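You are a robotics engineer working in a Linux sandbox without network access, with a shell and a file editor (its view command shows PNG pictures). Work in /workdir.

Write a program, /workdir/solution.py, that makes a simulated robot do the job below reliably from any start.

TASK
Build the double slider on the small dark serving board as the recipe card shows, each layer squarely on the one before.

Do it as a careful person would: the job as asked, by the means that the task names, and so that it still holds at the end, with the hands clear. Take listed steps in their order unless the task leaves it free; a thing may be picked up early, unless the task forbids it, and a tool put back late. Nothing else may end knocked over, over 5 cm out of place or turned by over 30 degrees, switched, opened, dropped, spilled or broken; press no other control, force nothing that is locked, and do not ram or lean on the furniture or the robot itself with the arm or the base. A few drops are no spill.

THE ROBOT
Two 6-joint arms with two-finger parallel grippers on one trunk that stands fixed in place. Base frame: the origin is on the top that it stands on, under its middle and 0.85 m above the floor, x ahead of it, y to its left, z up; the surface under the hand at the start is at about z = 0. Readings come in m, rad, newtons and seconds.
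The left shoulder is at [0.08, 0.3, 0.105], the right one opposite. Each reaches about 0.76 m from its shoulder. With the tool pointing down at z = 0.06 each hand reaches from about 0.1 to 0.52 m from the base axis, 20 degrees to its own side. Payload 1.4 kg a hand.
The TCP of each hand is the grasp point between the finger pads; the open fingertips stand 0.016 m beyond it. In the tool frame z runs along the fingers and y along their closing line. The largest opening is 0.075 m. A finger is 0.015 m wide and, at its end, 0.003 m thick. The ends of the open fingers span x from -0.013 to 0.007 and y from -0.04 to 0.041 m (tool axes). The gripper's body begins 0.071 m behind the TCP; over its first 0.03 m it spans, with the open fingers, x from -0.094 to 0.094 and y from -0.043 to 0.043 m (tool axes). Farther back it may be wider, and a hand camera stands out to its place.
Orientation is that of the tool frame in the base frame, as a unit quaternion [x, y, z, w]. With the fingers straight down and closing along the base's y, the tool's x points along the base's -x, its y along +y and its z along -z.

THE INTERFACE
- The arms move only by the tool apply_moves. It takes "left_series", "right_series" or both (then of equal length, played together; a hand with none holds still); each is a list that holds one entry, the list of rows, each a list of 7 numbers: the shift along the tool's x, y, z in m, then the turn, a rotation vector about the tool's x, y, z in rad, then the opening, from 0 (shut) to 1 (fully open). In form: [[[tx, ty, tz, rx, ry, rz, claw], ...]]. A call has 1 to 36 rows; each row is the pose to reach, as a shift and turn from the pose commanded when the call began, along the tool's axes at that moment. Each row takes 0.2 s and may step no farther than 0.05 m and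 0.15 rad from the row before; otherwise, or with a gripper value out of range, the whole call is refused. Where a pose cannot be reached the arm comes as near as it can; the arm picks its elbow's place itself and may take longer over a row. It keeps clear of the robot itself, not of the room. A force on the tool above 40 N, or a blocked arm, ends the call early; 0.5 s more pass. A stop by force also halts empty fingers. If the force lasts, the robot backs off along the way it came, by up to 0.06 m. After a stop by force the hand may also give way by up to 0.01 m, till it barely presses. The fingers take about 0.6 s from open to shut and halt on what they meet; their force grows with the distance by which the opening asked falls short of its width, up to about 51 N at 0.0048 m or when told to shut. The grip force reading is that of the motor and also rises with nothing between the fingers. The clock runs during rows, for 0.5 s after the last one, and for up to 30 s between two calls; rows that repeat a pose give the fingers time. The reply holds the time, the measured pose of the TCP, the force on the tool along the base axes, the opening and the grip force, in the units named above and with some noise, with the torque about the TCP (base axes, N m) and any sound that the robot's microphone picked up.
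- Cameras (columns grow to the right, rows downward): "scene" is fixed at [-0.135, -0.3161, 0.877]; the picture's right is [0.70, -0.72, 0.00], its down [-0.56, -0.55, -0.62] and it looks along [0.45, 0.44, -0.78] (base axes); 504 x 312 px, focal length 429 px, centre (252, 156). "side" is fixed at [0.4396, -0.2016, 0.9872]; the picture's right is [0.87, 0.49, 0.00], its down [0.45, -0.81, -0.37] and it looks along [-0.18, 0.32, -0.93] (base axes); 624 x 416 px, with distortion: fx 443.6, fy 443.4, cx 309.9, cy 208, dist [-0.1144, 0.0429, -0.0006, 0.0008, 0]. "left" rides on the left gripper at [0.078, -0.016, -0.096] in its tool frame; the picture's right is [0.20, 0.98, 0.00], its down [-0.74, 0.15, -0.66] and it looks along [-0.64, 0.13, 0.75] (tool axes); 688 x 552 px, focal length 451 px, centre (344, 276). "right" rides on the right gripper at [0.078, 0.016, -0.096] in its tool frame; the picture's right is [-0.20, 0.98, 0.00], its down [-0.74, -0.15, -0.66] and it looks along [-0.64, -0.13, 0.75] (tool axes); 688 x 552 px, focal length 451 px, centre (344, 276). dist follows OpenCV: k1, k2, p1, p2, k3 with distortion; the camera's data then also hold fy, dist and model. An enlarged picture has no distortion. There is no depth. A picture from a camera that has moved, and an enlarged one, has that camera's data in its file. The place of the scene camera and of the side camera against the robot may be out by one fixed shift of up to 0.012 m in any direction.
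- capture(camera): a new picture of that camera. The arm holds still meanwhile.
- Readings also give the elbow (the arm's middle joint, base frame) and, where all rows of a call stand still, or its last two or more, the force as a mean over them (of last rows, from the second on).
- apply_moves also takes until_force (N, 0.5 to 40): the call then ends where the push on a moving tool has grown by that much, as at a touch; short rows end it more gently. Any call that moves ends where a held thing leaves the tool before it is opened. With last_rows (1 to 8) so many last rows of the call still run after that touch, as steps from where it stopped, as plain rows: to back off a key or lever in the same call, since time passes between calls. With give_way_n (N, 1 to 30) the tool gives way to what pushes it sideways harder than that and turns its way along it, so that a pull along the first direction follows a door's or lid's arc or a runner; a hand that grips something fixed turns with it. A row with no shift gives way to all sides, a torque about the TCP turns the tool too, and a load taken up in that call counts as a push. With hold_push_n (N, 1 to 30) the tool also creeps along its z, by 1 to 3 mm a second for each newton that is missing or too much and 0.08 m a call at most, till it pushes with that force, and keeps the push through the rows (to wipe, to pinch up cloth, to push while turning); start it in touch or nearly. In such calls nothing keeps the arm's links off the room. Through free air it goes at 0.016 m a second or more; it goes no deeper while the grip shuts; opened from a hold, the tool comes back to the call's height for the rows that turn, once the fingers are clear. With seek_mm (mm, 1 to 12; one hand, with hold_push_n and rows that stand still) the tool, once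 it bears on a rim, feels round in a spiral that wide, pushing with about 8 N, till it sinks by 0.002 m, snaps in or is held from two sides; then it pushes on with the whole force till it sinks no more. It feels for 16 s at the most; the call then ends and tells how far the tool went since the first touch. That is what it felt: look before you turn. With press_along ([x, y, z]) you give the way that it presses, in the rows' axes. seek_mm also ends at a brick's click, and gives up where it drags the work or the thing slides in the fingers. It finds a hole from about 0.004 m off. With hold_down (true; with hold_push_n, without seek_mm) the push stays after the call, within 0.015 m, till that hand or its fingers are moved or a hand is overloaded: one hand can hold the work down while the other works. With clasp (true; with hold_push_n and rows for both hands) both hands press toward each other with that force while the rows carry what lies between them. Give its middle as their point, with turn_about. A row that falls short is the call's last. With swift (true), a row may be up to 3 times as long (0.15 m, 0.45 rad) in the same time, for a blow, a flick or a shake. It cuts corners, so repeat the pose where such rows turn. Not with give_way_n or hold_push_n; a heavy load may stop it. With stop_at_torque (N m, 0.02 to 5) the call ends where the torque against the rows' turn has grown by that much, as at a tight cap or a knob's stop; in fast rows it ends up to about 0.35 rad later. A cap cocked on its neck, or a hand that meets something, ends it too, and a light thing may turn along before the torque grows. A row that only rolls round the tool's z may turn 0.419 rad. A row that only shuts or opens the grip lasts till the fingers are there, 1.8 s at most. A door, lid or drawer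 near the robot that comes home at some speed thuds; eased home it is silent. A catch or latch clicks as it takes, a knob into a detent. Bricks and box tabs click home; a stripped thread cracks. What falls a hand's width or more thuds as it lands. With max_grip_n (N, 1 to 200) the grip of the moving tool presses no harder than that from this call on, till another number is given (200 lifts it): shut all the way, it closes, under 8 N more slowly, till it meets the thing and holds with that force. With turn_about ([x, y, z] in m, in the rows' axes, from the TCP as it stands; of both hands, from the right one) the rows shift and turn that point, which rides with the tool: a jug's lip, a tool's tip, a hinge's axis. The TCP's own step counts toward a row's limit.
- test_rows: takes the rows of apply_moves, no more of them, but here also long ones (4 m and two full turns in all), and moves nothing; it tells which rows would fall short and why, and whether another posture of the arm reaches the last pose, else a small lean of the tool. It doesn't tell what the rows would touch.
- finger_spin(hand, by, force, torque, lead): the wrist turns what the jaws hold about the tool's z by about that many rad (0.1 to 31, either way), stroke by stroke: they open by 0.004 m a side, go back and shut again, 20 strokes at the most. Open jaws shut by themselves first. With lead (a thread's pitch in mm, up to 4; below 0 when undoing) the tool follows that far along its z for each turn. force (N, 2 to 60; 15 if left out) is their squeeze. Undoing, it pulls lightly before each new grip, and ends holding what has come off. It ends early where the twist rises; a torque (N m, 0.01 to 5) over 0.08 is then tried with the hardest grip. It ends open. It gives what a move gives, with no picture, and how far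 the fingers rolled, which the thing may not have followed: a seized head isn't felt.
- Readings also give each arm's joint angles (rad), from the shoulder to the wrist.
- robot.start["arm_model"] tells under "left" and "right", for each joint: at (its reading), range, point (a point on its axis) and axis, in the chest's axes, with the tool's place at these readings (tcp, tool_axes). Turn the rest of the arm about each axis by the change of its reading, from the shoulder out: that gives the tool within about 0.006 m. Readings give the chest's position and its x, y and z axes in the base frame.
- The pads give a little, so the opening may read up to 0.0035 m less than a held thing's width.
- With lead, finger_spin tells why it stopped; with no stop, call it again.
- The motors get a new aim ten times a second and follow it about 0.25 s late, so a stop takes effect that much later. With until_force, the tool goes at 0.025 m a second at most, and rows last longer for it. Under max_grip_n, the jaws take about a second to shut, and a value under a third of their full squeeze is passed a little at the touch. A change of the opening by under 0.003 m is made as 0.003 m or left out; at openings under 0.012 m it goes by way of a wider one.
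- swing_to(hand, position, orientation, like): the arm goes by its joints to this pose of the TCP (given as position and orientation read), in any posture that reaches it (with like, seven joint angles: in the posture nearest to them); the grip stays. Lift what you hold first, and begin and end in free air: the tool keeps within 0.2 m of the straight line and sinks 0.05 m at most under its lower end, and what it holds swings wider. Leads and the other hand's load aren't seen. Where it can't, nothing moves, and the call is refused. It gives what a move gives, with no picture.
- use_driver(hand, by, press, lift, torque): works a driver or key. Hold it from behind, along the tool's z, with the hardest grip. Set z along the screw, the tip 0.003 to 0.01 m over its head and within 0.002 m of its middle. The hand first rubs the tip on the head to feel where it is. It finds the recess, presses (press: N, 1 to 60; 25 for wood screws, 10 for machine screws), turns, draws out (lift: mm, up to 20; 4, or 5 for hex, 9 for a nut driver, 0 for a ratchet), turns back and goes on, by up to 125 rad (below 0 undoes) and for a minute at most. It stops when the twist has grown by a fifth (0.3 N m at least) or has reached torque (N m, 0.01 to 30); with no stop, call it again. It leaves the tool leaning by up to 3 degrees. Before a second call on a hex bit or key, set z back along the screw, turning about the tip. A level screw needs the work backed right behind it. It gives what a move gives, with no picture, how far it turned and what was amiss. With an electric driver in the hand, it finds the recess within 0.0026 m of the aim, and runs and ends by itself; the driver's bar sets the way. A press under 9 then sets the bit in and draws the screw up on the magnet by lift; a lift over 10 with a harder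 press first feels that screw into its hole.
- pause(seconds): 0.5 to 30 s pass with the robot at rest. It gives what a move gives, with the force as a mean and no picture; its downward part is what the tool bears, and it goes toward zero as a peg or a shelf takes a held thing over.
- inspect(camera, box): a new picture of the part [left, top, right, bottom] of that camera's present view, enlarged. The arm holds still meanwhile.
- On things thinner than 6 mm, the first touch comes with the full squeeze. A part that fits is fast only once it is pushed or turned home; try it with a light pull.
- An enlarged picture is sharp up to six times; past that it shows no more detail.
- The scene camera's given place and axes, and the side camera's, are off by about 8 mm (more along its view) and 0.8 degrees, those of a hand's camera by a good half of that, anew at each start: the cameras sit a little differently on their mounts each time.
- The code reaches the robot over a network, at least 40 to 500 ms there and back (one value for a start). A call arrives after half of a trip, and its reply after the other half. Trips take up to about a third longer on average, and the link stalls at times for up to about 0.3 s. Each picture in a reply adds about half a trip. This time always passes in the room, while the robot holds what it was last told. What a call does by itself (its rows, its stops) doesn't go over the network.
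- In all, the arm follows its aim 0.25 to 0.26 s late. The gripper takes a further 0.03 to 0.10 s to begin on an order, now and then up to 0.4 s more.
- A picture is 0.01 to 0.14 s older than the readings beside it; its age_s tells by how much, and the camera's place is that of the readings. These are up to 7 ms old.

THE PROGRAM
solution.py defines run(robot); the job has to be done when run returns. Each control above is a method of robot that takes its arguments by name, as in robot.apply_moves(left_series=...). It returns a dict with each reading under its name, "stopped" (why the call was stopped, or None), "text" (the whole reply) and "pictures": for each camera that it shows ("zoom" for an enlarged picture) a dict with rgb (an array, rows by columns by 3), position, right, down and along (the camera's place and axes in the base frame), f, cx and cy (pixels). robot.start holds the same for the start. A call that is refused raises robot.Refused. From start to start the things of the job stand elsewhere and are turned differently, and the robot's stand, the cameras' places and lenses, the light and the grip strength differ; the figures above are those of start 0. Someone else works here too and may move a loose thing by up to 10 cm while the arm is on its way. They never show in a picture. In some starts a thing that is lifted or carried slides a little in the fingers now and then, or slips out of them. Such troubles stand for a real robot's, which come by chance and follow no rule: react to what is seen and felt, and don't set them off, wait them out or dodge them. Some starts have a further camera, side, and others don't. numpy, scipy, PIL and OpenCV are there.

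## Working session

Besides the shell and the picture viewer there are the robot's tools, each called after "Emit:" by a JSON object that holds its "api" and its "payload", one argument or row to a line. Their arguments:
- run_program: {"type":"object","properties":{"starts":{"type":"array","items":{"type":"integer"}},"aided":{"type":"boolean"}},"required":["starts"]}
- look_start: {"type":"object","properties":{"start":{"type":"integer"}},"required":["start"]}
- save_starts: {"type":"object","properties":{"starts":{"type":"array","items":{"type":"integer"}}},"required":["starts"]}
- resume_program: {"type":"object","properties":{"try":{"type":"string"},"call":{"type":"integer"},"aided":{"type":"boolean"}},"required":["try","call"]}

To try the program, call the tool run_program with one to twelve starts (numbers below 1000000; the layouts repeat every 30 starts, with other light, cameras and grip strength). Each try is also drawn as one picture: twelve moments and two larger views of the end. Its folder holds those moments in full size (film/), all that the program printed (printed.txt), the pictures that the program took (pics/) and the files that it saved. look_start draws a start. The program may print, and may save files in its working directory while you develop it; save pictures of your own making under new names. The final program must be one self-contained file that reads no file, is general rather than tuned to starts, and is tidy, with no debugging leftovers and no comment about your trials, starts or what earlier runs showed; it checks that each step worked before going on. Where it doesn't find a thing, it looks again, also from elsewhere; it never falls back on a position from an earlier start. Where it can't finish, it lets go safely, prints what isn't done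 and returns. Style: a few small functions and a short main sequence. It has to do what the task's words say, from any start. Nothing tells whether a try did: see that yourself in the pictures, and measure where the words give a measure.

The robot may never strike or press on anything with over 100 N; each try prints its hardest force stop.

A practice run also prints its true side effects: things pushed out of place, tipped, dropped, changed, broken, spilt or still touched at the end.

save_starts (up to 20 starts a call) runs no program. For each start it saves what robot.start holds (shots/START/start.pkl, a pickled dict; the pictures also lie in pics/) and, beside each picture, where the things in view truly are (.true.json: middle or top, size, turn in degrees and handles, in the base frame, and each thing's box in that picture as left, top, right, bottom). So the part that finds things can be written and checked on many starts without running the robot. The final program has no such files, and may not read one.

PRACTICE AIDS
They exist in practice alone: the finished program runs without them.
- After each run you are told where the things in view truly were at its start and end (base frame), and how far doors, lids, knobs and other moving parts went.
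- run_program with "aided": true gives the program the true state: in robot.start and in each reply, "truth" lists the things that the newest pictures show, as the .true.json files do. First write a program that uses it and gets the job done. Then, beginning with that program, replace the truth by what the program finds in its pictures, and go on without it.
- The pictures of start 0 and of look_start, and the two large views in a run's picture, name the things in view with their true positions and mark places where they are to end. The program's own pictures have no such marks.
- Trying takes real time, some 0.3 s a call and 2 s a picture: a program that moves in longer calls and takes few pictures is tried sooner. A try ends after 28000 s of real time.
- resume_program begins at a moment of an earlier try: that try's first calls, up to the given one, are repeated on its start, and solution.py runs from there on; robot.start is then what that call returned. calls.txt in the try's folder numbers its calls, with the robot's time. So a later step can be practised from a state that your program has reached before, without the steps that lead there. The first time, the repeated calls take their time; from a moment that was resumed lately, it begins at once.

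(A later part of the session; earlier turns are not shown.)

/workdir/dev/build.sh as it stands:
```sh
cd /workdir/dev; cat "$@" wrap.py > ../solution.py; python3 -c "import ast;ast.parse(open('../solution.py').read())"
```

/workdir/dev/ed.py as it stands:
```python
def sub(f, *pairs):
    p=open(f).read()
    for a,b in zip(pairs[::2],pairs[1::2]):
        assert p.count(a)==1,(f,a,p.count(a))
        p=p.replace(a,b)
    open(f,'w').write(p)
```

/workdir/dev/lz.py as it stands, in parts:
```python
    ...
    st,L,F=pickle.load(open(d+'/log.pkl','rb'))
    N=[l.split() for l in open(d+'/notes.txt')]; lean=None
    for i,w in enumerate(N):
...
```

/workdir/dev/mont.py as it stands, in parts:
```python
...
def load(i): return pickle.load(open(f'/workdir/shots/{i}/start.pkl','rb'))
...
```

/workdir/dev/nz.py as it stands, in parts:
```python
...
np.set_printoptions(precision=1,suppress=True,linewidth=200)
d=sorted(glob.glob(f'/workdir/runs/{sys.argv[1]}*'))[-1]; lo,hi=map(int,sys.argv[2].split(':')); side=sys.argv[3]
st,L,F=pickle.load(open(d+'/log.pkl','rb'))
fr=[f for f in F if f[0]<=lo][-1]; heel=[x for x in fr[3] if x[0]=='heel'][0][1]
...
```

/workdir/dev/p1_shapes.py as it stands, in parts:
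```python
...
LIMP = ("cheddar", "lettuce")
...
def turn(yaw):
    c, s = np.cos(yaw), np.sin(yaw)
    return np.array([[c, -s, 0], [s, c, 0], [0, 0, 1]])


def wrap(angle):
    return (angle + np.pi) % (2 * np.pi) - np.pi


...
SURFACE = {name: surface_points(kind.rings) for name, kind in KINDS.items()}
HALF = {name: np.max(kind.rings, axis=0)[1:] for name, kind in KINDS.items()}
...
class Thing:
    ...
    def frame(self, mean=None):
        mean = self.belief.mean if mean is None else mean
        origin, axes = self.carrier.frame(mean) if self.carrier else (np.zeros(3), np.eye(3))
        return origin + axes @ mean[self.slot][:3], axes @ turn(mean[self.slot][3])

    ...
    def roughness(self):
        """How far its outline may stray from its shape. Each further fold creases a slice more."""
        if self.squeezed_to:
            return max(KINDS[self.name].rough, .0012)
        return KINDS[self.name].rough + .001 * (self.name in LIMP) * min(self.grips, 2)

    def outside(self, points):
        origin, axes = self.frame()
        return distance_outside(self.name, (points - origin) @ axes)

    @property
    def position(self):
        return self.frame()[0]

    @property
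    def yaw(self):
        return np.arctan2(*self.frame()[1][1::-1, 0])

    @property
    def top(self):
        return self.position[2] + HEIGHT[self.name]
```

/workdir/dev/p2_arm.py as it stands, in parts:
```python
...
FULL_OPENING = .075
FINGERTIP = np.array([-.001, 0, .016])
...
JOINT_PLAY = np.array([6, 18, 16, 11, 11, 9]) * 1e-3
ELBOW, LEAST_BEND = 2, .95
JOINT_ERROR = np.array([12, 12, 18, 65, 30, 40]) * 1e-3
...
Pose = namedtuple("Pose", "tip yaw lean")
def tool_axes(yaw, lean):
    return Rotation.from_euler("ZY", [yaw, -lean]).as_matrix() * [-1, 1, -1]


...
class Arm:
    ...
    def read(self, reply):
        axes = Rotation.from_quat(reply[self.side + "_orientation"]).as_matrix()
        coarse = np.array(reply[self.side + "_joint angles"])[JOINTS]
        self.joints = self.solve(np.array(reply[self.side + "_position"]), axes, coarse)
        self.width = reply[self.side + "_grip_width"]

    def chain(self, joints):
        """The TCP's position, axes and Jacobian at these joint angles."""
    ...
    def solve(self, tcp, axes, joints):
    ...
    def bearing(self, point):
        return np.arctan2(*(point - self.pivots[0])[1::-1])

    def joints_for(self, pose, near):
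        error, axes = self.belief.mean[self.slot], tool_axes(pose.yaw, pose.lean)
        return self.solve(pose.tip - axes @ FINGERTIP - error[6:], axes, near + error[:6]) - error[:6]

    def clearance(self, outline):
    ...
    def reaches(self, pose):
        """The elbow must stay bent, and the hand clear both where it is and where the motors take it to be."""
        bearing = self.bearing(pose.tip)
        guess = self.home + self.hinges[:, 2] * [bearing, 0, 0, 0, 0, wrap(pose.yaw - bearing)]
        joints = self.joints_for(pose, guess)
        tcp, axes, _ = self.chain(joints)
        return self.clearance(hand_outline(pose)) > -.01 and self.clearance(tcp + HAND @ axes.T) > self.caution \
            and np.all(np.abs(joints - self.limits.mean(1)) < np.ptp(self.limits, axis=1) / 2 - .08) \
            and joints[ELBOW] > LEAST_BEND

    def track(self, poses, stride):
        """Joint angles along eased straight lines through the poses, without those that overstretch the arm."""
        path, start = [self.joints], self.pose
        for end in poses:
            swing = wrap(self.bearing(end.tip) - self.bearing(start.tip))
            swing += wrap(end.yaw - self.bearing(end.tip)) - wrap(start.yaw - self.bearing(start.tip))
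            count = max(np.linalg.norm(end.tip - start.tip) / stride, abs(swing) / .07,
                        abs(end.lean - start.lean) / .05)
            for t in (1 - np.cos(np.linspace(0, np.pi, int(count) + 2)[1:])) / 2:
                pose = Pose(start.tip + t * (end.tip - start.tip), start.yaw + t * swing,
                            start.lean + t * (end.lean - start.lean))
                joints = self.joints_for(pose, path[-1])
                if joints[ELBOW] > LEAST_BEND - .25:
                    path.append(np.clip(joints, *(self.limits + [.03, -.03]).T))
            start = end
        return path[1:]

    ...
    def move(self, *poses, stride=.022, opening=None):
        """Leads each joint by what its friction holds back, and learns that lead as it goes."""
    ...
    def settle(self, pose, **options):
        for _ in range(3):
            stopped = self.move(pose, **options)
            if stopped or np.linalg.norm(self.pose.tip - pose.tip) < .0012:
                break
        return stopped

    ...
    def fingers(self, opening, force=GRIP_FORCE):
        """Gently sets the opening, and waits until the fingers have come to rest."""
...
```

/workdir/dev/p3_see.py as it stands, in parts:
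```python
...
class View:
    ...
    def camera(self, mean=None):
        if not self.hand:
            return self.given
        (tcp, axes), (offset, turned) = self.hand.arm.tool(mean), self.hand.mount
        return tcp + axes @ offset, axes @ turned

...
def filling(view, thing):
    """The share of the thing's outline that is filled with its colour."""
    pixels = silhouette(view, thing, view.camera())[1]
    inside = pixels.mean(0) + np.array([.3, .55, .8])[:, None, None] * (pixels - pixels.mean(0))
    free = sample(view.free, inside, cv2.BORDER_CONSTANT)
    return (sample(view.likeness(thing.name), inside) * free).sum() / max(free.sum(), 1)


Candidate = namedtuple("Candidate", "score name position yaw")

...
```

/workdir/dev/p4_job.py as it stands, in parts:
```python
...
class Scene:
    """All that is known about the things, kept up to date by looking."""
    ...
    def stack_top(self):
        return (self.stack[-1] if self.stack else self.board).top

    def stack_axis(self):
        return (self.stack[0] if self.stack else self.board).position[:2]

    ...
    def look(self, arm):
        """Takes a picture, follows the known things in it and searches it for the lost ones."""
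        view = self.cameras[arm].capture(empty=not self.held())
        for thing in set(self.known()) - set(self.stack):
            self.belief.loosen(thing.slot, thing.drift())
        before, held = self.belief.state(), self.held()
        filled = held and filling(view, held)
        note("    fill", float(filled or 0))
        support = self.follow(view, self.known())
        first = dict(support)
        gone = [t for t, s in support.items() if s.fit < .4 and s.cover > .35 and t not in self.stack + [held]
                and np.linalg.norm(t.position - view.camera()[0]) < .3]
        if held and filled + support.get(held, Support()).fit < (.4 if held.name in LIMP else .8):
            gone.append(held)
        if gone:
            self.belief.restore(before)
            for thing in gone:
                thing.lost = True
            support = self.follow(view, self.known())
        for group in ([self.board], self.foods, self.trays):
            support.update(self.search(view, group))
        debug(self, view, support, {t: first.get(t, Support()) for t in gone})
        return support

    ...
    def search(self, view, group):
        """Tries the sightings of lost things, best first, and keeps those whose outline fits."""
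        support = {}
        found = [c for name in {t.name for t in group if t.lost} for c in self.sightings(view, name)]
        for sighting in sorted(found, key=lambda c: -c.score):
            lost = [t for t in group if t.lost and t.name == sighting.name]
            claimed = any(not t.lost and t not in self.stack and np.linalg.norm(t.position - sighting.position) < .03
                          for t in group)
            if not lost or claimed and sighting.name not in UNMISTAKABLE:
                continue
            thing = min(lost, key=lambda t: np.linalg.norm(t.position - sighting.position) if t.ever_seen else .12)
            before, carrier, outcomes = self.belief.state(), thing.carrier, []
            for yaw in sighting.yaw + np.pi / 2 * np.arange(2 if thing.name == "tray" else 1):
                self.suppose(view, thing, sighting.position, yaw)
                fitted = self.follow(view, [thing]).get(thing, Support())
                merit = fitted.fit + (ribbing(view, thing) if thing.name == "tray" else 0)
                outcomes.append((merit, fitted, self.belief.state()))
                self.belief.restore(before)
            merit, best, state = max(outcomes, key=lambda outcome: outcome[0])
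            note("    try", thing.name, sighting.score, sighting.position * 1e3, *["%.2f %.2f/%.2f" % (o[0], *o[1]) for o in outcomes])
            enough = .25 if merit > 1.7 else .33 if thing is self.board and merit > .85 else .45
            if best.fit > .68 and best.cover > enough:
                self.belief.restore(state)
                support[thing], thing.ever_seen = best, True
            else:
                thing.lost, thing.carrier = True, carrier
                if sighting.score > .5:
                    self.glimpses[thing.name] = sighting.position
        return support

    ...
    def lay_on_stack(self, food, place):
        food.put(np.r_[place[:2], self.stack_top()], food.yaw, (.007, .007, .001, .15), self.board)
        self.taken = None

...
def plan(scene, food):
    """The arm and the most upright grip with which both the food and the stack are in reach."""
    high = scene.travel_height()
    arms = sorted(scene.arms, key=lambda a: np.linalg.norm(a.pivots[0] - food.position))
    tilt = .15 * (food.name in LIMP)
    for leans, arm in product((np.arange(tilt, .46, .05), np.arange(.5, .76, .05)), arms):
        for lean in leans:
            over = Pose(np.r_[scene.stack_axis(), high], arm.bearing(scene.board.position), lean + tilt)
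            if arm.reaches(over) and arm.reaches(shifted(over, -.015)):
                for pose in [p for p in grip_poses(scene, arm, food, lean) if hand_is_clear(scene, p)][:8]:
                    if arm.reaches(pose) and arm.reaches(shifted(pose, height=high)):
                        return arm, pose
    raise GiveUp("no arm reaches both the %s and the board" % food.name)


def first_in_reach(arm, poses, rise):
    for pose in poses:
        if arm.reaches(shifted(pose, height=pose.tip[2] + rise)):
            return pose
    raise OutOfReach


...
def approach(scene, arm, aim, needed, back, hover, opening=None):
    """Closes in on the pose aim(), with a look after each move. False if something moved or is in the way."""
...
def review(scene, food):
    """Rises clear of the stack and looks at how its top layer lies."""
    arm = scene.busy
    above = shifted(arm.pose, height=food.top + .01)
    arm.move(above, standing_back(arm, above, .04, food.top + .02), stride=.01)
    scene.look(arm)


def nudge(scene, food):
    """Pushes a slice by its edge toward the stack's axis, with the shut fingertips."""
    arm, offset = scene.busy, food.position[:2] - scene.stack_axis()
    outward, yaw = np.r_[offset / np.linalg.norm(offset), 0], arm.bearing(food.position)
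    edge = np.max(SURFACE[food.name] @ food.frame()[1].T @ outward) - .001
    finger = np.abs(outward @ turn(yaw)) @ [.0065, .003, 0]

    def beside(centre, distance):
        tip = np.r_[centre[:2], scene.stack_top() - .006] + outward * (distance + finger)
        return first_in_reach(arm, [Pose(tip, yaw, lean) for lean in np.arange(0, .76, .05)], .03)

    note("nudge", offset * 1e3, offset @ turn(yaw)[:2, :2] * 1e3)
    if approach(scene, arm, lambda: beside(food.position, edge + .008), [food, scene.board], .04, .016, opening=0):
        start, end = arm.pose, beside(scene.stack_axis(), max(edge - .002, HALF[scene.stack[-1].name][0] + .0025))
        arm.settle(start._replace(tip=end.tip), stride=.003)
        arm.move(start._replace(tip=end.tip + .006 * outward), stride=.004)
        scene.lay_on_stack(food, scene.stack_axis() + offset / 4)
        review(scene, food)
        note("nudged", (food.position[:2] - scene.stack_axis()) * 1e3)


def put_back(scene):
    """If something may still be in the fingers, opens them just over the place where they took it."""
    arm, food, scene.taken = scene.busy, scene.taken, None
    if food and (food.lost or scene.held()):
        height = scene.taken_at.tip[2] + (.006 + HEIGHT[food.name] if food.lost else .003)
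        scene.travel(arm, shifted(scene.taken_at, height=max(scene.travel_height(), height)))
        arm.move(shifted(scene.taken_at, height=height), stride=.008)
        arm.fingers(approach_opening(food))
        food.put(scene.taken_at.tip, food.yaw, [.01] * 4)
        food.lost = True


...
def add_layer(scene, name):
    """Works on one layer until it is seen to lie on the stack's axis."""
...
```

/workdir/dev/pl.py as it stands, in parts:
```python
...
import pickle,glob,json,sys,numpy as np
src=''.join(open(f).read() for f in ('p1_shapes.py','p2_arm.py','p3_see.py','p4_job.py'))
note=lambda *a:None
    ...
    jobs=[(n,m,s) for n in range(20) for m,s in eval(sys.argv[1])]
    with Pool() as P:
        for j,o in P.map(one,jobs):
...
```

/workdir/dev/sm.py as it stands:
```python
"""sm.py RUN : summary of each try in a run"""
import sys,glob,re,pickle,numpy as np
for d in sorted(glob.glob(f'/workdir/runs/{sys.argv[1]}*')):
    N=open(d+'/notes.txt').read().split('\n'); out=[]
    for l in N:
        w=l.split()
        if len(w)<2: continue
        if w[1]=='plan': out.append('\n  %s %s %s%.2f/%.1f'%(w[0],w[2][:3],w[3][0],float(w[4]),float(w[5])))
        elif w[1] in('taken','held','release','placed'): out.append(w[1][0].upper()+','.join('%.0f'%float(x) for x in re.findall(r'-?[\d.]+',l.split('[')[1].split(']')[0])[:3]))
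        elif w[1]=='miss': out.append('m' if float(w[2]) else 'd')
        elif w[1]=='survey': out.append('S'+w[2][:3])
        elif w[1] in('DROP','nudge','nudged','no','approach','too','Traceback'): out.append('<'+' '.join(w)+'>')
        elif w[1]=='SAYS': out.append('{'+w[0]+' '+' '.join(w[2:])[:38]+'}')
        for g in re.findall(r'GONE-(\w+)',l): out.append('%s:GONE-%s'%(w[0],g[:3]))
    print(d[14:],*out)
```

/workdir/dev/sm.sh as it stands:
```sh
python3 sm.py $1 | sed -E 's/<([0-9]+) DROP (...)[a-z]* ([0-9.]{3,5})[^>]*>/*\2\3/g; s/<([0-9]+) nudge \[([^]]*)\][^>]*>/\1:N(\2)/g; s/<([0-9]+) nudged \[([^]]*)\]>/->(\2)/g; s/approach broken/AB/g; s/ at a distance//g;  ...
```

```bash
cd /workdir/dev; for f in p1_shapes p2_arm p3_see p4_job; do cp $f.py ${f}_v6.py; done; python3 - <<'E'
from ed import sub
sub('p2_arm.py','ELBOW, LEAST_BEND = 2, .95','ELBOW, LEAST_BEND = 2, .65',
'''        error, axes = self.belief.mean[self.slot], tool_axes(pose.yaw, pose.lean)
        return self.solve(pose.tip - axes @ FINGERTIP - error[6:], axes, near + error[:6]) - error[:6]
''','''        """The joint readings at which the hand truly has this pose, or None if that overstretches the arm."""
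        error, axes = self.belief.mean[self.slot], tool_axes(pose.yaw, pose.lean)
        tcp = pose.tip - axes @ FINGERTIP - error[6:]
        joints = self.solve(tcp, axes, near + error[:6])
        if np.linalg.norm(self.chain(joints)[0] - tcp) > .001 or joints[ELBOW] < LEAST_BEND - .2:
            return None
        return joints - error[:6]
''',
'''        joints = self.joints_for(pose, guess)
        tcp, axes, _ = self.chain(joints)
''','''        joints = self.joints_for(pose, guess)
        if joints is None or joints[ELBOW] < LEAST_BEND:
            return False
        tcp, axes, _ = self.chain(joints)
''',
''' - .08) \\
            and joints[ELBOW] > LEAST_BEND
''',''' - .08)
''',
'if joints[ELBOW] > LEAST_BEND - .25:','if joints is not None:')
s=open('p4_job.py').read()
a=s.index('def nudge('); b=s.index('def put_back(')
s=s[:a]+'''def nudge(scene, food):
    """Pushes a slice onto the stack's axis: between the open fingers, or with shut ones if it juts out too far."""
    arm, offset = scene.busy, np.r_[food.position[:2] - scene.stack_axis(), 0]
    yaws = sorted(food.yaw + np.radians(np.arange(0, 360, 90 if food.name == "cheddar" else 15)),
                  key=lambda yaw: .002 * abs(wrap(yaw - arm.bearing(food.position))) - abs(offset @ turn(yaw)[:, 1]))
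    pose = first_in_reach(arm, [Pose(food.position, *way) for way in product(yaws, np.arange(0, .5, .05))], .02)
    jut = offset @ turn(pose.yaw)[:, 1]
    outward, base = np.sign(jut) * turn(pose.yaw)[:, 1], HALF[scene.stack[-1].name][0]
    edge, across = np.max(SURFACE[food.name] @ food.frame()[1].T @ outward), offset - abs(jut) * outward
    between, home = abs(jut) + edge + base < FULL_OPENING - .004, max(edge, base + .002) + .0005
    start, end = ((abs(jut) + edge - base) / 2, 0) if between else (abs(jut) + edge + .011, home + .002)

    def beside(distance):
        return pose._replace(tip=np.r_[scene.stack_axis(), scene.stack_top() - .007] + across + distance * outward)

    note("nudge", offset[:2] * 1e3, jut * 1e3, between, wrap(pose.yaw - arm.bearing(food.position)), pose.lean)
    if abs(jut) > .002 and approach(scene, arm, lambda: beside(start), [food, scene.board], .04, .018,
                                    FULL_OPENING * between):
        arm.settle(beside(end), stride=.003)
        if between:
            arm.fingers(2 * home)
            arm.fingers(FULL_OPENING)
        else:
            arm.move(beside(end + .008), stride=.004)
        scene.lay_on_stack(food, scene.stack_axis() + across[:2])
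        review(scene, food)
        note("nudged", (food.position[:2] - scene.stack_axis()) * 1e3)


'''+s[b:]
open('p4_job.py','w').write(s)
sub('p4_job.py','''        gone = [t for t, s in support.items() if s.fit < .4 and s.cover > .35 and t not in self.stack + [held]
                and np.linalg.norm(t.position - view.camera()[0]) < .3]
''','''        gone = [t for t, s in support.items() if t not in self.stack + [held] and has_moved(view, t, s)]
''',
'if best.fit > .68 and best.cover > enough:','if best.fit > (.48 if thing.creased else .68) and best.cover > enough:',
'lean + tilt)','lean + 1.4 * tilt)')
sub('p3_see.py','''Candidate = namedtuple(''','''def has_moved(view, thing, support):
    """Whether the thing should be plain to see, but its outline or its colour is not there."""
    if support.cover < .35 or np.linalg.norm(thing.position - view.camera()[0]) > .3:
        return False
    return support.fit < .4 or thing.creased and filling(view, thing) < .7


Candidate = namedtuple(''')
sub('p1_shapes.py','''    @property
    def position(self):''','''    @property
    def creased(self):
        return self.name in LIMP and self.grips > 0

    @property
    def position(self):''',
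'.001 * (self.name in LIMP) * min(self.grips, 2)','.001 * self.creased * min(self.grips, 2)')
E
sed -i 's/Pool() as P/Pool(2) as P/' pl.py; time OMP_NUM_THREADS=1 timeout 550 python3 pl.py "[(1,0),(1,1)]" | cut -c1-200
```

```text
(0, 1, 0) | let l0.15/-1.5 r4
(0, 1, 1) | let l0.15/-1.5 r4
(2, 1, 0) | che r0.15/1.5 r4 | pat r0.25/0.0 r6 | che r0.15/1.5 r4
(2, 1, 1) | che r0.15/1.4 r4 | che r0.15/1.5 r4
(9, 1, 0) | pat r0.20/0.3 r6 | pat r0.20/-0.0 r6 | cro r0.25/0.1 r7
(9, 1, 1) | pat r0.20/0.3 r6 | pat r0.20/-0.0 r6 | cro r0.25/0.0 r6
(10, 1, 0) | let l0.15/-1.3 r4
(11, 1, 0) | tom l0.20/0.8 r6
(12, 1, 0) | let l0.15/-1.4 r4
(12, 1, 1) | let l0.15/-1.4 r4
(13, 1, 0) | che r0.15/1.5 r4 | che r0.15/1.5 r4
(13, 1, 1) | tom r0.30/0.0 r6 | che r0.15/1.5 r4 | che r0.15/1.5 r4
(14, 1, 0) | che r0.15/1.3 r4
(14, 1, 1) | tom r0.20/0.6 r6
(15, 1, 0) | let l0.15/-1.4 r4 | tom l0.35/0.3 r6 | che l0.20/-1.1 r4
(15, 1, 1) | let l0.15/-1.3 r4 | tom l0.25/0.3 r6
(16, 1, 1) | let l0.15/-1.3 r4 | tom l0.20/0.3 r6
(18, 1, 0) | tom l0.20/0.4 r6
(18, 1, 1) | tom l0.25/0.5 r6
(19, 1, 0) | let l0.15/1.5 r4 | che l0.15/-1.4 r4
(19, 1, 1) | let l0.15/1.5 r4 | che l0.15/-1.4 r4
real	0m7.329s
user	0m12.446s
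sys	0m0.188s
```

```bash
cd /workdir/dev
cat > x12.py <<'E'

_place, RNG = place, []
def place(scene, food, lean):
    if not RNG: RNG.append(np.random.default_rng(int(abs(scene.robot.start['left_position'][0]) * 1e4)))
    if food.name in LIMP:
        d = RNG[0].normal(0, 1, 2); d *= (RNG[0].uniform(.004, .008) if food.name == 'lettuce' else RNG[0].uniform(.007, .012)) / np.linalg.norm(d)
        old = scene.offset_in_hand; scene.offset_in_hand = lambda f: old(f) + np.r_[d, 0]
        note('DROP', 'mis', 0.001, d * 1e3); _place(scene, food, lean); del scene.offset_in_hand
        return
    _place(scene, food, lean)
E
cat > ny.py <<'E'
"""ny.py RUN : true offsets (mm, base frame) of the top slice from the heel around each nudge, and of all layers at the end"""
import sys,glob,pickle,numpy as np
np.set_printoptions(precision=0,suppress=True,linewidth=200)
for d in sorted(glob.glob(f'/workdir/runs/{sys.argv[1]}*')):
    st,L,F=pickle.load(open(d+'/log.pkl','rb')); N=[l.split() for l in open(d+'/notes.txt')]
    def tr(n):
        T=L[n-1][2]['truth']; b=np.array([t for t in T if 'board' in t['name']][0]['centre'])
        on=sorted([t for t in T if np.linalg.norm((t['centre']-b)[:2])<.06 and 'board' not in t['name'] and 'box' not in t['name']],key=lambda t:t['centre'][2])
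        return ' '.join('%s%s'%(t['name'].replace('slider ','')[:3],(t['centre']-b)[:2]*1e3) for t in on[-2:])
    print(d[14:])
    for w in N:
        if len(w)>1 and w[1] in('nudge','nudged'):
            try: print('  ',' '.join(w)[:60],'| true',tr(int(w[0])))
            except Exception as e: print('  ',' '.join(w)[:60],'?')
E
sh build.sh p1_shapes.py p2_arm.py p3_see.py p4_job.py x12.py
```

```text
(no output)
```

Emit:
{"api": "run_program", "payload": {
  "starts": [75,78,62,66,71],
  "aided": true
}}

```text
start 75: the program ran to its end; ended at 568 s after 369 calls; force stops 0; side effects: none; picture: runs/046_start75/film.png
truly, at the start (base frame, m): slider heel middle [0.227, -0.211, 0.012]; lettuce leaf middle [0.326, 0.155, 0.013], its own corners [[0.31, 0.186, 0.013], [0.295, 0.138, 0.013], [0.341, 0.125, 0.013], [0.356, 0.171, 0.013]], 100% lying open; tomato slice middle [0.24, 0.181, 0.017]; slider patty middle [0.227, -0.291, 0.011]; slider patty middle [0.318, -0.288, 0.01]; cheddar slice middle [0.216, 0.105, 0.013], its own corners [[0.199, 0.138, 0.013], [0.183, 0.088, 0.013], [0.234, 0.072, 0.013], [0.25, 0.123, 0.013]], 100% lying open; cheddar slice middle [0.302, 0.078, 0.013], its own corners [[0.282, 0.11, 0.013], [0.27, 0.059, 0.013], [0.322, 0.046, 0.013], [0.334, 0.098, 0.013]], 100% lying open; slider crown middle [0.317, -0.212, 0.015]; serving board middle [0.39, -0.076, 0.01], turned -1.0 degrees; bun tray middle [0.271, -0.25, 0.006], turned -91.0 degrees; garnish tray middle [0.271, 0.13, 0.006], turned -107.0 degrees; recipe card middle [0.606, -0.069, 0.133], turned -82.0 degrees
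truly, at the end (base frame, m): slider heel middle [0.39, -0.074, 0.027]; lettuce leaf middle [0.387, -0.075, 0.036], its own corners [[0.351, -0.074, 0.035], [0.387, -0.11, 0.035], [0.42, -0.077, 0.036], [0.387, -0.042, 0.036]], 100% lying open; tomato slice middle [0.389, -0.075, 0.041]; slider patty middle [0.39, -0.076, 0.053]; slider patty middle [0.392, -0.07, 0.067]; cheddar slice middle [0.385, -0.075, 0.06], its own corners [[0.348, -0.074, 0.059], [0.385, -0.112, 0.059], [0.423, -0.076, 0.06], [0.386, -0.037, 0.059]], 100% lying open; cheddar slice middle [0.392, -0.072, 0.075], its own corners [[0.355, -0.074, 0.075], [0.395, -0.109, 0.074], [0.43, -0.07, 0.075], [0.39, -0.034, 0.074]], 100% lying open; slider crown middle [0.391, -0.072, 0.087]; serving board middle [0.39, -0.076, 0.01], turned -1.0 degrees; bun tray middle [0.271, -0.25, 0.006], turned -91.0 degrees; garnish tray middle [0.272, 0.129, 0.006], turned -107.0 degrees; recipe card middle [0.606, -0.069, 0.133], turned -82.0 degrees

start 78: the program ran to its end; ended at 522 s after 356 calls; force stops 0; side effects: none; picture: runs/046_start78/film.png
truly, at the start (base frame, m): slider heel middle [0.243, -0.22, 0.012]; lettuce leaf middle [0.312, 0.167, 0.013], its own corners [[0.293, 0.196, 0.013], [0.284, 0.146, 0.013], [0.331, 0.139, 0.013], [0.34, 0.186, 0.013]], 100% lying open; tomato slice middle [0.224, 0.183, 0.017]; slider patty middle [0.245, -0.3, 0.011]; slider patty middle [0.336, -0.296, 0.01]; cheddar slice middle [0.21, 0.104, 0.013], its own corners [[0.188, 0.135, 0.013], [0.179, 0.083, 0.013], [0.231, 0.073, 0.013], [0.241, 0.125, 0.013]], 100% lying open; cheddar slice middle [0.298, 0.088, 0.013], its own corners [[0.275, 0.117, 0.013], [0.269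, 0.065, 0.013], [0.322, 0.058, 0.013], [0.328, 0.112, 0.013]], 100% lying open; slider crown middle [0.333, -0.22, 0.015]; serving board middle [0.347, -0.068, 0.01], turned 12.0 degrees; bun tray middle [0.288, -0.259, 0.006], turned -89.0 degrees; garnish tray middle [0.261, 0.135, 0.006], turned -100.0 degrees; recipe card middle [0.567, -0.091, 0.133], turned -99.0 degrees
truly, at the end (base frame, m): slider heel middle [0.347, -0.068, 0.027]; lettuce leaf middle [0.344, -0.067, 0.036], its own corners [[0.309, -0.063, 0.035], [0.341, -0.102, 0.035], [0.377, -0.071, 0.036], [0.347, -0.033, 0.036]], 100% lying open; tomato slice middle [0.345, -0.068, 0.041]; slider patty middle [0.349, -0.068, 0.053]; slider patty middle [0.347, -0.068, 0.067]; cheddar slice middle [0.339, -0.064, 0.075], its own corners [[0.302, -0.062, 0.071], [0.337, -0.101, 0.075], [0.377, -0.066, 0.075], [0.342, -0.026, 0.071]], 100% lying open; cheddar slice middle [0.35, -0.076, 0.06], its own corners [[0.312, -0.073, 0.06], [0.347, -0.113, 0.057], [0.387, -0.079, 0.059], [0.353, -0.038, 0.06]], 100% lying open; slider crown middle [0.347, -0.067, 0.087]; serving board middle [0.347, -0.068, 0.01], turned 12.0 degrees; bun tray middle [0.288, -0.259, 0.006], turned -89.0 degrees; garnish tray middle [0.262, 0.135, 0.006], turned -100.0 degrees; recipe card middle [0.567, -0.091, 0.133], turned -99.0 degrees

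start 62: the program ran to its end; ended at 474 s after 290 calls; force stops 0; side effects: none; picture: runs/046_start62/film.png
truly, at the start (base frame, m): slider heel middle [0.418, -0.369, 0.012]; lettuce leaf middle [0.2, -0.036, 0.013], its own corners [[0.165, -0.034, 0.013], [0.199, -0.071, 0.013], [0.233, -0.038, 0.013], [0.201, -0.002, 0.013]], 100% lying open; tomato slice middle [0.133, -0.096, 0.017]; slider patty middle [0.479, -0.421, 0.011]; slider patty middle [0.537, -0.351, 0.01]; cheddar slice middle [0.187, -0.156, 0.013], its own corners [[0.15, -0.154, 0.013], [0.185, -0.193, 0.013], [0.225, -0.157, 0.013], [0.189, -0.118, 0.013]], 100% lying open; cheddar slice middle [0.254, -0.095, 0.013], its own corners [[0.216, -0.096, 0.013], [0.255, -0.132, 0.013], [0.291, -0.094, 0.013], [0.253, -0.057, 0.013]], 100% lying open; slider crown middle [0.479, -0.301, 0.015]; serving board middle [0.334, -0.26, 0.01], turned -45.0 degrees; bun tray middle [0.478, -0.361, 0.006], turned -42.0 degrees; recipe card middle [0.58, -0.063, 0.133], turned -53.0 degrees; garnish tray middle [0.193, -0.096, 0.006], turned -48.0 degrees
truly, at the end (base frame, m): slider heel middle [0.333, -0.259, 0.027]; lettuce leaf middle [0.332, -0.262, 0.036], its own corners [[0.354, -0.234, 0.036], [0.304, -0.241, 0.036], [0.312, -0.288, 0.036], [0.36, -0.282, 0.036]], 100% lying open; tomato slice middle [0.332, -0.259, 0.041]; slider patty middle [0.335, -0.258, 0.053]; slider patty middle [0.333, -0.257, 0.067]; cheddar slice middle [0.331, -0.255, 0.075], its own corners [[0.354, -0.225, 0.074], [0.301, -0.233, 0.072], [0.309, -0.285, 0.075], [0.362, -0.277, 0.075]], 100% lying open; cheddar slice middle [0.336, -0.254, 0.06], its own corners [[0.357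, -0.224, 0.058], [0.305, -0.233, 0.058], [0.314, -0.285, 0.06], [0.367, -0.276, 0.059]], 100% lying open; slider crown middle [0.333, -0.26, 0.087]; serving board middle [0.334, -0.26, 0.01], turned -45.0 degrees; bun tray middle [0.478, -0.361, 0.006], turned -42.0 degrees; garnish tray middle [0.193, -0.096, 0.006], turned -48.0 degrees; recipe card middle [0.58, -0.063, 0.133], turned -53.0 degrees

start 66: the program ran to its end; ended at 527 s after 304 calls; force stops 0; side effects: none; picture: runs/046_start66/film.png
truly, at the start (base frame, m): slider heel middle [0.174, -0.169, 0.012]; lettuce leaf middle [0.255, 0.215, 0.013], its own corners [[0.231, 0.24, 0.013], [0.231, 0.189, 0.013], [0.279, 0.191, 0.013], [0.279, 0.239, 0.013]], 100% lying open; tomato slice middle [0.165, 0.214, 0.017]; slider patty middle [0.183, -0.249, 0.011]; slider patty middle [0.274, -0.235, 0.01]; cheddar slice middle [0.166, 0.134, 0.013], its own corners [[0.139, 0.16, 0.013], [0.14, 0.107, 0.013], [0.193, 0.107, 0.013], [0.192, 0.161, 0.013]], 100% lying open; cheddar slice middle [0.256, 0.135, 0.013], its own corners [[0.228, 0.159, 0.013], [0.232, 0.106, 0.013], [0.285, 0.11, 0.013], [0.281, 0.164, 0.013]], 100% lying open; slider crown middle [0.264, -0.16, 0.015]; serving board middle [0.164, -0.015, 0.01], turned -177.0 degrees; bun tray middle [0.223, -0.203, 0.006], turned -84.0 degrees; garnish tray middle [0.211, 0.174, 0.006], turned -90.0 degrees; recipe card middle [0.548, 0.002, 0.133], turned -72.0 degrees
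truly, at the end (base frame, m): slider heel middle [0.165, -0.017, 0.027]; lettuce leaf middle [0.165, -0.017, 0.036], its own corners [[0.133, -0.002, 0.035], [0.151, -0.049, 0.036], [0.195, -0.031, 0.035], [0.178, 0.014, 0.036]], 100% lying open; tomato slice middle [0.166, -0.015, 0.041]; slider patty middle [0.165, -0.015, 0.068]; slider patty middle [0.165, -0.016, 0.052]; cheddar slice middle [0.162, -0.011, 0.075], its own corners [[0.128, 0.004, 0.071], [0.146, -0.045, 0.075], [0.196, -0.027, 0.075], [0.178, 0.023, 0.074]], 100% lying open; cheddar slice middle [0.16, -0.014, 0.06], its own corners [[0.128, 0.004, 0.056], [0.142, -0.047, 0.06], [0.193, -0.033, 0.06], [0.179, 0.019, 0.059]], 100% lying open; slider crown middle [0.165, -0.016, 0.087]; serving board middle [0.164, -0.015, 0.01], turned -177.0 degrees; bun tray middle [0.223, -0.203, 0.006], turned -84.0 degrees; garnish tray middle [0.213, 0.174, 0.006], turned -89.0 degrees; recipe card middle [0.548, 0.002, 0.133], turned -72.0 degrees

start 71: the program ran to its end; ended at 415 s after 264 calls; force stops 0; side effects: none; picture: runs/046_start71/film.png
truly, at the start (base frame, m): slider heel middle [0.272, -0.217, 0.012]; lettuce leaf middle [0.329, 0.209, 0.013], its own corners [[0.297, 0.224, 0.013], [0.314, 0.177, 0.013], [0.359, 0.194, 0.013], [0.343, 0.239, 0.013]], 100% lying open; tomato slice middle [0.244, 0.179, 0.017]; slider patty middle [0.269, -0.297, 0.011]; slider patty middle [0.36, -0.298, 0.01]; cheddar slice middle [0.271, 0.103, 0.013], its own corners [[0.237, 0.119, 0.013], [0.255, 0.069, 0.013], [0.305, 0.087, 0.013], [0.287, 0.137, 0.013]], 100% lying open; cheddar slice middle [0.356, 0.133, 0.013], its own corners [[0.321, 0.147, 0.013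], [0.342, 0.099, 0.013], [0.391, 0.119, 0.013], [0.369, 0.169, 0.013]], 100% lying open; slider crown middle [0.362, -0.222, 0.015]; serving board middle [0.317, -0.085, 0.01], turned 88.0 degrees; bun tray middle [0.315, -0.259, 0.006], turned -93.0 degrees; garnish tray middle [0.3, 0.156, 0.006], turned -71.0 degrees; recipe card middle [0.62, -0.006, 0.133], turned -103.0 degrees
truly, at the end (base frame, m): slider heel middle [0.316, -0.084, 0.028]; lettuce leaf middle [0.331, -0.072, 0.034], its own corners [[0.297, -0.068, 0.037], [0.33, -0.106, 0.037], [0.362, -0.077, 0.026], [0.331, -0.04, 0.025]], 100% lying open; tomato slice middle [0.244, 0.179, 0.017]; slider patty middle [0.269, -0.297, 0.011]; slider patty middle [0.36, -0.298, 0.01]; cheddar slice middle [0.271, 0.103, 0.013], its own corners [[0.237, 0.119, 0.013], [0.255, 0.069, 0.013], [0.305, 0.087, 0.013], [0.287, 0.137, 0.013]], 100% lying open; cheddar slice middle [0.356, 0.133, 0.013], its own corners [[0.321, 0.147, 0.013], [0.342, 0.099, 0.013], [0.391, 0.119, 0.013], [0.37, 0.169, 0.013]], 100% lying open; slider crown middle [0.362, -0.222, 0.015]; serving board middle [0.317, -0.085, 0.01], turned 88.0 degrees; bun tray middle [0.315, -0.259, 0.006], turned -93.0 degrees; garnish tray middle [0.3, 0.156, 0.006], turned -71.0 degrees
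Not done: the lettuce will not sit squarely on the stack. Still to be stacked: lettuce, tomato, patty, cheddar, patty, cheddar, crown.
```

```bash
cd /workdir/dev; python3 ny.py 046 | cut -c1-130; sh sm.sh 046 | grep -o "^046.*\|[0-9]*:GONE-...\|<[0-9]* AB[^>]*>\|{[^}]*}" | tr '\n' ' '
```

```text
046_start62
   84 nudge [-5.9 -0.4] 5.556 True 1.042 0 | true hee[-1.  1.] let[-8.  0.]
   98 nudged [-0.9 -1.3] | true hee[-1.  1.] let[-2. -2.]
   183 nudge [10.3 6.4] -11.33 True 1.51 0 | true pat[1. 2.] che[9. 7.]
   198 nudged [1.9 5.8] | true pat[1. 2.] che[2. 6.]
046_start66
   70 nudge [ 5.8 -3.8] 6.362 True -0.5143 0 | true hee[ 1. -2.] let[ 6. -4.]
   88 nudged [-0.2 -1.2] | true hee[ 1. -2.] let[ 0. -2.]
   168 nudge [-8.4 6.7] -6.187 True -0.009931 0 | true pat[ 1. -1.] che[-7.  3.]
   184 nudged [-5.1 6.1] | true pat[ 1. -1.] che[-4.  3.]
   184 nudge [-5.1 6.1] -7.287 True -1.602 0 | true pat[ 1. -1.] che[-4.  3.]
   202 nudged [-0.4 2.6] | true pat[ 1. -1.] che[-4.  0.]
   265 nudge [-9.8 1.9] -8.773 True 0.01408 0 | true pat[1. 0.] che[-10.   1.]
   281 nudged [-1.8 4.1] | true pat[1. 0.] che[-2.  4.]
046_start71
   77 nudge [14. 8.3] 16.05 False 0.0448 0.1 | true hee[0. 1.] let[13. 10.]
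   97 nudged [16. 10.5] | true hee[0. 1.] let[14. 10.]
   97 nudge [16. 10.5] 19.11 False -0.09755 0.1 | true hee[0. 1.] let[14. 10.]
   120 nudged [14.6 10.3] | true hee[0. 1.] let[14. 11.]
   120 nudge [14.6 10.3] 17.8 False -0.1132 0.1 | true hee[0. 1.] let[14. 11.]
   139 nudged [15.3 12.4] | true hee[0. 1.] let[13. 12.]
   139 nudge [15.3 12.4] 19.58 False 0.1112 0.1 | true hee[0. 1.] let[13. 12.]
   153 nudged [14.9 11.1] | true hee[0. 1.] let[14. 13.]
   153 nudge [14.9 11.1] 18.47 False -0.1156 0.1 | true hee[0. 1.] let[14. 13.]
   166 nudged [14.5 14. ] | true hee[0. 1.] let[13. 13.]
   166 nudge [14.5 14. ] 20.09 False 0.06176 0.1 | true hee[0. 1.] let[13. 13.]
   184 nudged [15.4 14.1] | true hee[0. 1.] let[13. 13.]
   184 nudge [15.4 14.1] 20.88 False 0.1531 0.1 | true hee[0. 1.] let[13. 13.]
   199 nudged [15.1 12.4] | true hee[0. 1.] let[14. 14.]
   199 nudge [15.1 12.4] 19.44 False -0.06348 0.1 | true hee[0. 1.] let[14. 14.]
   219 nudged [16. 15.1] | true hee[0. 1.] let[14. 14.]
   219 nudge [16. 15.1] 21.95 False 0.1744 0.1 | true hee[0. 1.] let[14. 14.]
   231 nudged [16.5 14.4] | true hee[0. 1.] let[14. 14.]
   231 nudge [16.5 14.4] 21.61 False -0.07295 0.1 | true hee[0. 1.] let[14. 14.]
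   251 nudged [16.2 14.3] | true hee[-1.  1.] let[14. 13.]
   251 nudge [16.2 14.3] 21.36 False -0.07359 0.1 | true hee[-1.  1.] let[14. 13.]
   263 nudged [16.4 13.9] | true hee[-1.  1.] let[14. 13.]
046_start75
   86 nudge [-1. -8.7] -8.554 True 0.5053 0.3 | true hee[0. 2.] let[-3. -6.]
   112 nudged [-2.3 -1.9] | true hee[0. 2.] let[-3.  0.]
   198 nudge [-8.1 -2. ] -7.336 True 0.02247 0.3 | true pat[0. 0.] che[-7. -1.]
   220 nudged [-4.9 -0.1] | true pat[0. 0.] che[-4.  1.]
   305 nudge [6.1 7.9] 9.874 True 0.04471 0.35 | true pat[2. 6.] che[7. 9.]
   332 nudged [2.6 2.1] | true pat[2. 6.] che[2. 4.]
046_start78
   80 nudge [-2.2 4.2] 4.511 True 1.059 0.25 | true hee[0. 0.] let[-4.  5.]
   98 nudged [-2.4 1. ] | true hee[0. 0.] let[-3.  1.]
   198 nudge [ -2.1 -10.3] -8.359 True 0.06343 0.3 | true pat[2. 0.] che[ -2. -11.]
   211 nudged [ 3.2 -7.8] | true pat[2. 0.] che[ 3. -8.]
   211 nudge [ 3.2 -7.8] -2.512 True 0.03067 0.3 | true pat[2. 0.] che[ 3. -8.]
   234 nudged [ 3. -7.7] | true pat[2. 0.] che[ 3. -8.]
   305 nudge [-7. 2.8] -3.587 True 0.03112 0.25 | true pat[0. 0.] che[-8.  3.]
   332 nudged [-5.3 3.4] | true pat[0. 0.] che[-8.  4.]
046_start62 Shee Shee Shee Shee Shee Shee Shee Shee Shee 26:GONE-che 26:GONE-let Shee 28:GONE-tom 28:GONE-che 28:GONE-tra Shee  046_start66 Shee  046_start71 Shee  97:GONE-let 139:GONE-let 166:GONE-let 184:GONE-let 219:GONE-let 231:GONE-let 251:GONE-let 263:GONE-let 046_start75 Shee  {left} 046_start78 Shee Sboa  
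```

```bash
cd /workdir/dev
python3 - <<'E'
s=open('p4_job.py').read()
a=s.index('def nudge('); b=s.index('def put_back(')
s=s[:a]+'''def square_up(scene, food):
    """Closes the fingers around a slice and the layer below. A leaf is wider, so it can be drawn along as well."""
    arm, offset = scene.busy, np.r_[food.position[:2] - scene.stack_axis(), 0]

    def cost(yaw):
        jut = abs(offset @ turn(yaw)[:, 1])
        return .002 * abs(wrap(yaw - arm.bearing(food.position))) + (max(jut, .007) if leaf else -jut)

    def at(shift):
        return pose._replace(tip=np.r_[scene.stack_axis(), scene.stack_top() - .007] + shift)

    leaf, base = food.name == "lettuce", HALF[scene.stack[-1].name][0]
    yaws = sorted(food.yaw + np.radians(np.arange(0, 360, 15 if leaf else 90)), key=cost)
    pose = first_in_reach(arm, [Pose(food.position, *way) for way in product(yaws, np.arange(0, .5, .05))], .02)
    outward = turn(pose.yaw)[:, 1] * np.sign(offset @ turn(pose.yaw)[:, 1])
    along = offset - (offset @ outward) * outward
    aside = np.clip((offset @ outward + HALF[food.name][0] - base) / 2, 0, FULL_OPENING / 2 - base - .002)
    note("nudge", offset[:2] * 1e3, float(offset @ outward * 1e3), wrap(pose.yaw - arm.bearing(food.position)), pose.lean)
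    if approach(scene, arm, lambda: at(along + aside * outward), [food, scene.board], .04, .018, FULL_OPENING):
        arm.settle(at(along), stride=.003)
        arm.fingers(2 * base + .003)
        if leaf:
            arm.settle(at(0), stride=.003)
        arm.fingers(FULL_OPENING)
        scene.lay_on_stack(food, at(along / 2).tip)
        review(scene, food)
        note("nudged", (food.position[:2] - scene.stack_axis()) * 1e3)


'''+s[b:]
s=s.replace('        nudge(scene, food)\n','        square_up(scene, food)\n')
open('p4_job.py','w').write(s)
E
cat > x13.py <<'E'

def job(robot):
    scene = Scene(robot); rng = np.random.default_rng(int(abs(robot.start['left_position'][0]) * 1e4))
    add_layer(scene, 'heel'); add_layer(scene, 'lettuce')
    for size in (.008, .012, .016, .02):
        food = scene.stack.pop(); arm = scene.busy
        yaw = arm.bearing(food.position) + rng.uniform(-1.4, 1.4)
        try: pose = first_in_reach(arm, [Pose(food.position, y, l) for y in np.linspace(yaw, arm.bearing(food.position), 8) for l in np.arange(0, .4, .05)], .02)
        except OutOfReach: break
        at = lambda d: pose._replace(tip=np.r_[scene.stack_axis(), scene.stack_top() - .007] + d)
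        d = turn(pose.yaw)[:, 0] * size * rng.choice([-1, 1])
        if approach(scene, arm, lambda: at(0), [food, scene.board], .04, .018, FULL_OPENING):
            arm.fingers(.0598); arm.settle(at(d), stride=.003); arm.fingers(FULL_OPENING)
            scene.lay_on_stack(food, at(d).tip); review(scene, food)
            note('nudged', 'OFF', d[:2] * 1e3, (food.position[:2] - scene.stack_axis()) * 1e3)
        for _ in range(3):
            if food.lost or np.linalg.norm(food.position[:2] - scene.stack_axis()) < .005: break
            square_up(scene, food)
        if food.lost or np.linalg.norm(food.position[:2] - scene.stack_axis()) > .006: break
        scene.stack.append(food)
run = job
E
sh build.sh p1_shapes.py p2_arm.py p3_see.py p4_job.py x13.py
```

```text
(no output)
```

Emit:
{"api": "run_program", "payload": {
  "starts": [71,75,60],
  "aided": true
}}

```text
start 71: the program ran to its end; ended at 365 s after 232 calls; force stops 0; side effects: none; picture: runs/047_start71/film.png
truly, at the start (base frame, m): slider heel middle [0.272, -0.217, 0.012]; lettuce leaf middle [0.329, 0.209, 0.013], its own corners [[0.297, 0.224, 0.013], [0.314, 0.177, 0.013], [0.359, 0.194, 0.013], [0.343, 0.239, 0.013]], 100% lying open; tomato slice middle [0.244, 0.179, 0.017]; slider patty middle [0.269, -0.297, 0.011]; slider patty middle [0.36, -0.298, 0.01]; cheddar slice middle [0.271, 0.103, 0.013], its own corners [[0.237, 0.119, 0.013], [0.255, 0.069, 0.013], [0.305, 0.087, 0.013], [0.287, 0.137, 0.013]], 100% lying open; cheddar slice middle [0.356, 0.133, 0.013], its own corners [[0.321, 0.147, 0.013], [0.342, 0.099, 0.013], [0.391, 0.119, 0.013], [0.369, 0.169, 0.013]], 100% lying open; slider crown middle [0.362, -0.222, 0.015]; serving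 board middle [0.317, -0.085, 0.01], turned 88.0 degrees; bun tray middle [0.315, -0.259, 0.006], turned -93.0 degrees; garnish tray middle [0.3, 0.156, 0.006], turned -71.0 degrees; recipe card middle [0.62, -0.006, 0.133], turned -103.0 degrees
truly, at the end (base frame, m): slider heel middle [0.318, -0.085, 0.028]; lettuce leaf middle [0.317, -0.082, 0.037], its own corners [[0.283, -0.074, 0.035], [0.311, -0.116, 0.036], [0.349, -0.09, 0.035], [0.324, -0.049, 0.035]], 100% lying open; tomato slice middle [0.244, 0.179, 0.017]; slider patty middle [0.269, -0.297, 0.011]; slider patty middle [0.36, -0.298, 0.01]; cheddar slice middle [0.271, 0.103, 0.013], its own corners [[0.237, 0.119, 0.013], [0.255, 0.07, 0.013], [0.305, 0.087, 0.013], [0.287, 0.137, 0.013]], 100% lying open; cheddar slice middle [0.356, 0.133, 0.013], its own corners [[0.321, 0.147, 0.013], [0.342, 0.099, 0.013], [0.391, 0.119, 0.013], [0.37, 0.169, 0.013]], 100% lying open; slider crown middle [0.362, -0.222, 0.015]; serving board middle [0.317, -0.085, 0.01], turned 88.0 degrees; bun tray middle [0.315, -0.259, 0.006], turned -93.0 degrees; garnish tray middle [0.3, 0.156, 0.006], turned -71.0 degrees; recipe card middle [0.62, -0.006, 0.133], turned -103.0 degrees

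start 75: the program ran to its end; ended at 495 s after 331 calls; force stops 0; side effects: none; picture: runs/047_start75/film.png
truly, at the start (base frame, m): slider heel middle [0.227, -0.211, 0.012]; lettuce leaf middle [0.326, 0.155, 0.013], its own corners [[0.31, 0.186, 0.013], [0.295, 0.138, 0.013], [0.341, 0.125, 0.013], [0.356, 0.171, 0.013]], 100% lying open; tomato slice middle [0.24, 0.181, 0.017]; slider patty middle [0.227, -0.291, 0.011]; slider patty middle [0.318, -0.288, 0.01]; cheddar slice middle [0.216, 0.105, 0.013], its own corners [[0.199, 0.138, 0.013], [0.183, 0.088, 0.013], [0.234, 0.072, 0.013], [0.25, 0.123, 0.013]], 100% lying open; cheddar slice middle [0.302, 0.078, 0.013], its own corners [[0.282, 0.11, 0.013], [0.27, 0.059, 0.013], [0.322, 0.046, 0.013], [0.334, 0.098, 0.013]], 100% lying open; slider crown middle [0.317, -0.212, 0.015]; serving board middle [0.39, -0.076, 0.01], turned -1.0 degrees; bun tray middle [0.271, -0.25, 0.006], turned -91.0 degrees; garnish tray middle [0.271, 0.13, 0.006], turned -107.0 degrees; recipe card middle [0.606, -0.069, 0.133], turned -82.0 degrees
truly, at the end (base frame, m): slider heel middle [0.393, -0.072, 0.028]; lettuce leaf middle [0.402, -0.081, 0.036], its own corners [[0.367, -0.084, 0.036], [0.406, -0.115, 0.031], [0.435, -0.079, 0.033], [0.398, -0.048, 0.037]], 100% lying open; tomato slice middle [0.24, 0.182, 0.017]; slider patty middle [0.227, -0.291, 0.011]; slider patty middle [0.318, -0.288, 0.01]; cheddar slice middle [0.216, 0.105, 0.013], its own corners [[0.199, 0.138, 0.013], [0.183, 0.088, 0.013], [0.234, 0.072, 0.013], [0.249, 0.123, 0.013]], 100% lying open; cheddar slice middle [0.302, 0.078, 0.013], its own corners [[0.282, 0.11, 0.013], [0.27, 0.059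, 0.013], [0.322, 0.046, 0.013], [0.334, 0.099, 0.013]], 100% lying open; slider crown middle [0.317, -0.212, 0.015]; serving board middle [0.39, -0.076, 0.01], turned -1.0 degrees; bun tray middle [0.271, -0.25, 0.006], turned -91.0 degrees; garnish tray middle [0.271, 0.13, 0.006], turned -107.0 degrees; recipe card middle [0.606, -0.069, 0.133], turned -82.0 degrees

start 60: the program ran to its end; ended at 279 s after 167 calls; force stops 0; side effects: none; picture: runs/047_start60/film.png
truly, at the start (base frame, m): slider heel middle [0.273, -0.113, 0.012]; lettuce leaf middle [0.398, 0.252, 0.013], its own corners [[0.375, 0.279, 0.013], [0.372, 0.229, 0.013], [0.42, 0.226, 0.013], [0.423, 0.275, 0.013]], 100% lying open; tomato slice middle [0.308, 0.258, 0.017]; slider patty middle [0.274, -0.193, 0.011]; slider patty middle [0.365, -0.189, 0.01]; cheddar slice middle [0.303, 0.178, 0.013], its own corners [[0.278, 0.206, 0.013], [0.275, 0.154, 0.013], [0.328, 0.15, 0.013], [0.331, 0.203, 0.013]], 100% lying open; cheddar slice middle [0.393, 0.172, 0.013], its own corners [[0.366, 0.199, 0.013], [0.367, 0.146, 0.013], [0.42, 0.146, 0.013], [0.42, 0.199, 0.013]], 100% lying open; slider crown middle [0.363, -0.113, 0.015]; serving board middle [0.204, 0.026, 0.01], turned -15.0 degrees; garnish tray middle [0.351, 0.215, 0.006], turned -94.0 degrees; bun tray middle [0.318, -0.152, 0.006], turned -90.0 degrees; recipe card middle [0.606, 0.115, 0.133], turned -99.0 degrees
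truly, at the end (base frame, m): slider heel middle [0.203, 0.026, 0.028]; lettuce leaf middle [0.213, 0.002, 0.033], its own corners [[0.179, 0.008, 0.038], [0.209, -0.029, 0.021], [0.245, -0.002, 0.025], [0.218, 0.035, 0.041]], 100% lying open; tomato slice middle [0.309, 0.258, 0.017]; slider patty middle [0.274, -0.193, 0.011]; slider patty middle [0.365, -0.189, 0.01]; cheddar slice middle [0.303, 0.178, 0.013], its own corners [[0.279, 0.206, 0.013], [0.275, 0.154, 0.013], [0.328, 0.15, 0.013], [0.332, 0.203, 0.013]], 100% lying open; cheddar slice middle [0.393, 0.172, 0.013], its own corners [[0.367, 0.199, 0.013], [0.367, 0.146, 0.013], [0.42, 0.146, 0.013], [0.42, 0.199, 0.013]], 100% lying open; slider crown middle [0.363, -0.113, 0.015]; serving board middle [0.204, 0.026, 0.01], turned -15.0 degrees; bun tray middle [0.318, -0.152, 0.006], turned -90.0 degrees; garnish tray middle [0.351, 0.215, 0.006], turned -94.0 degrees; recipe card middle [0.606, 0.115, 0.133], turned -99.0 degrees
```

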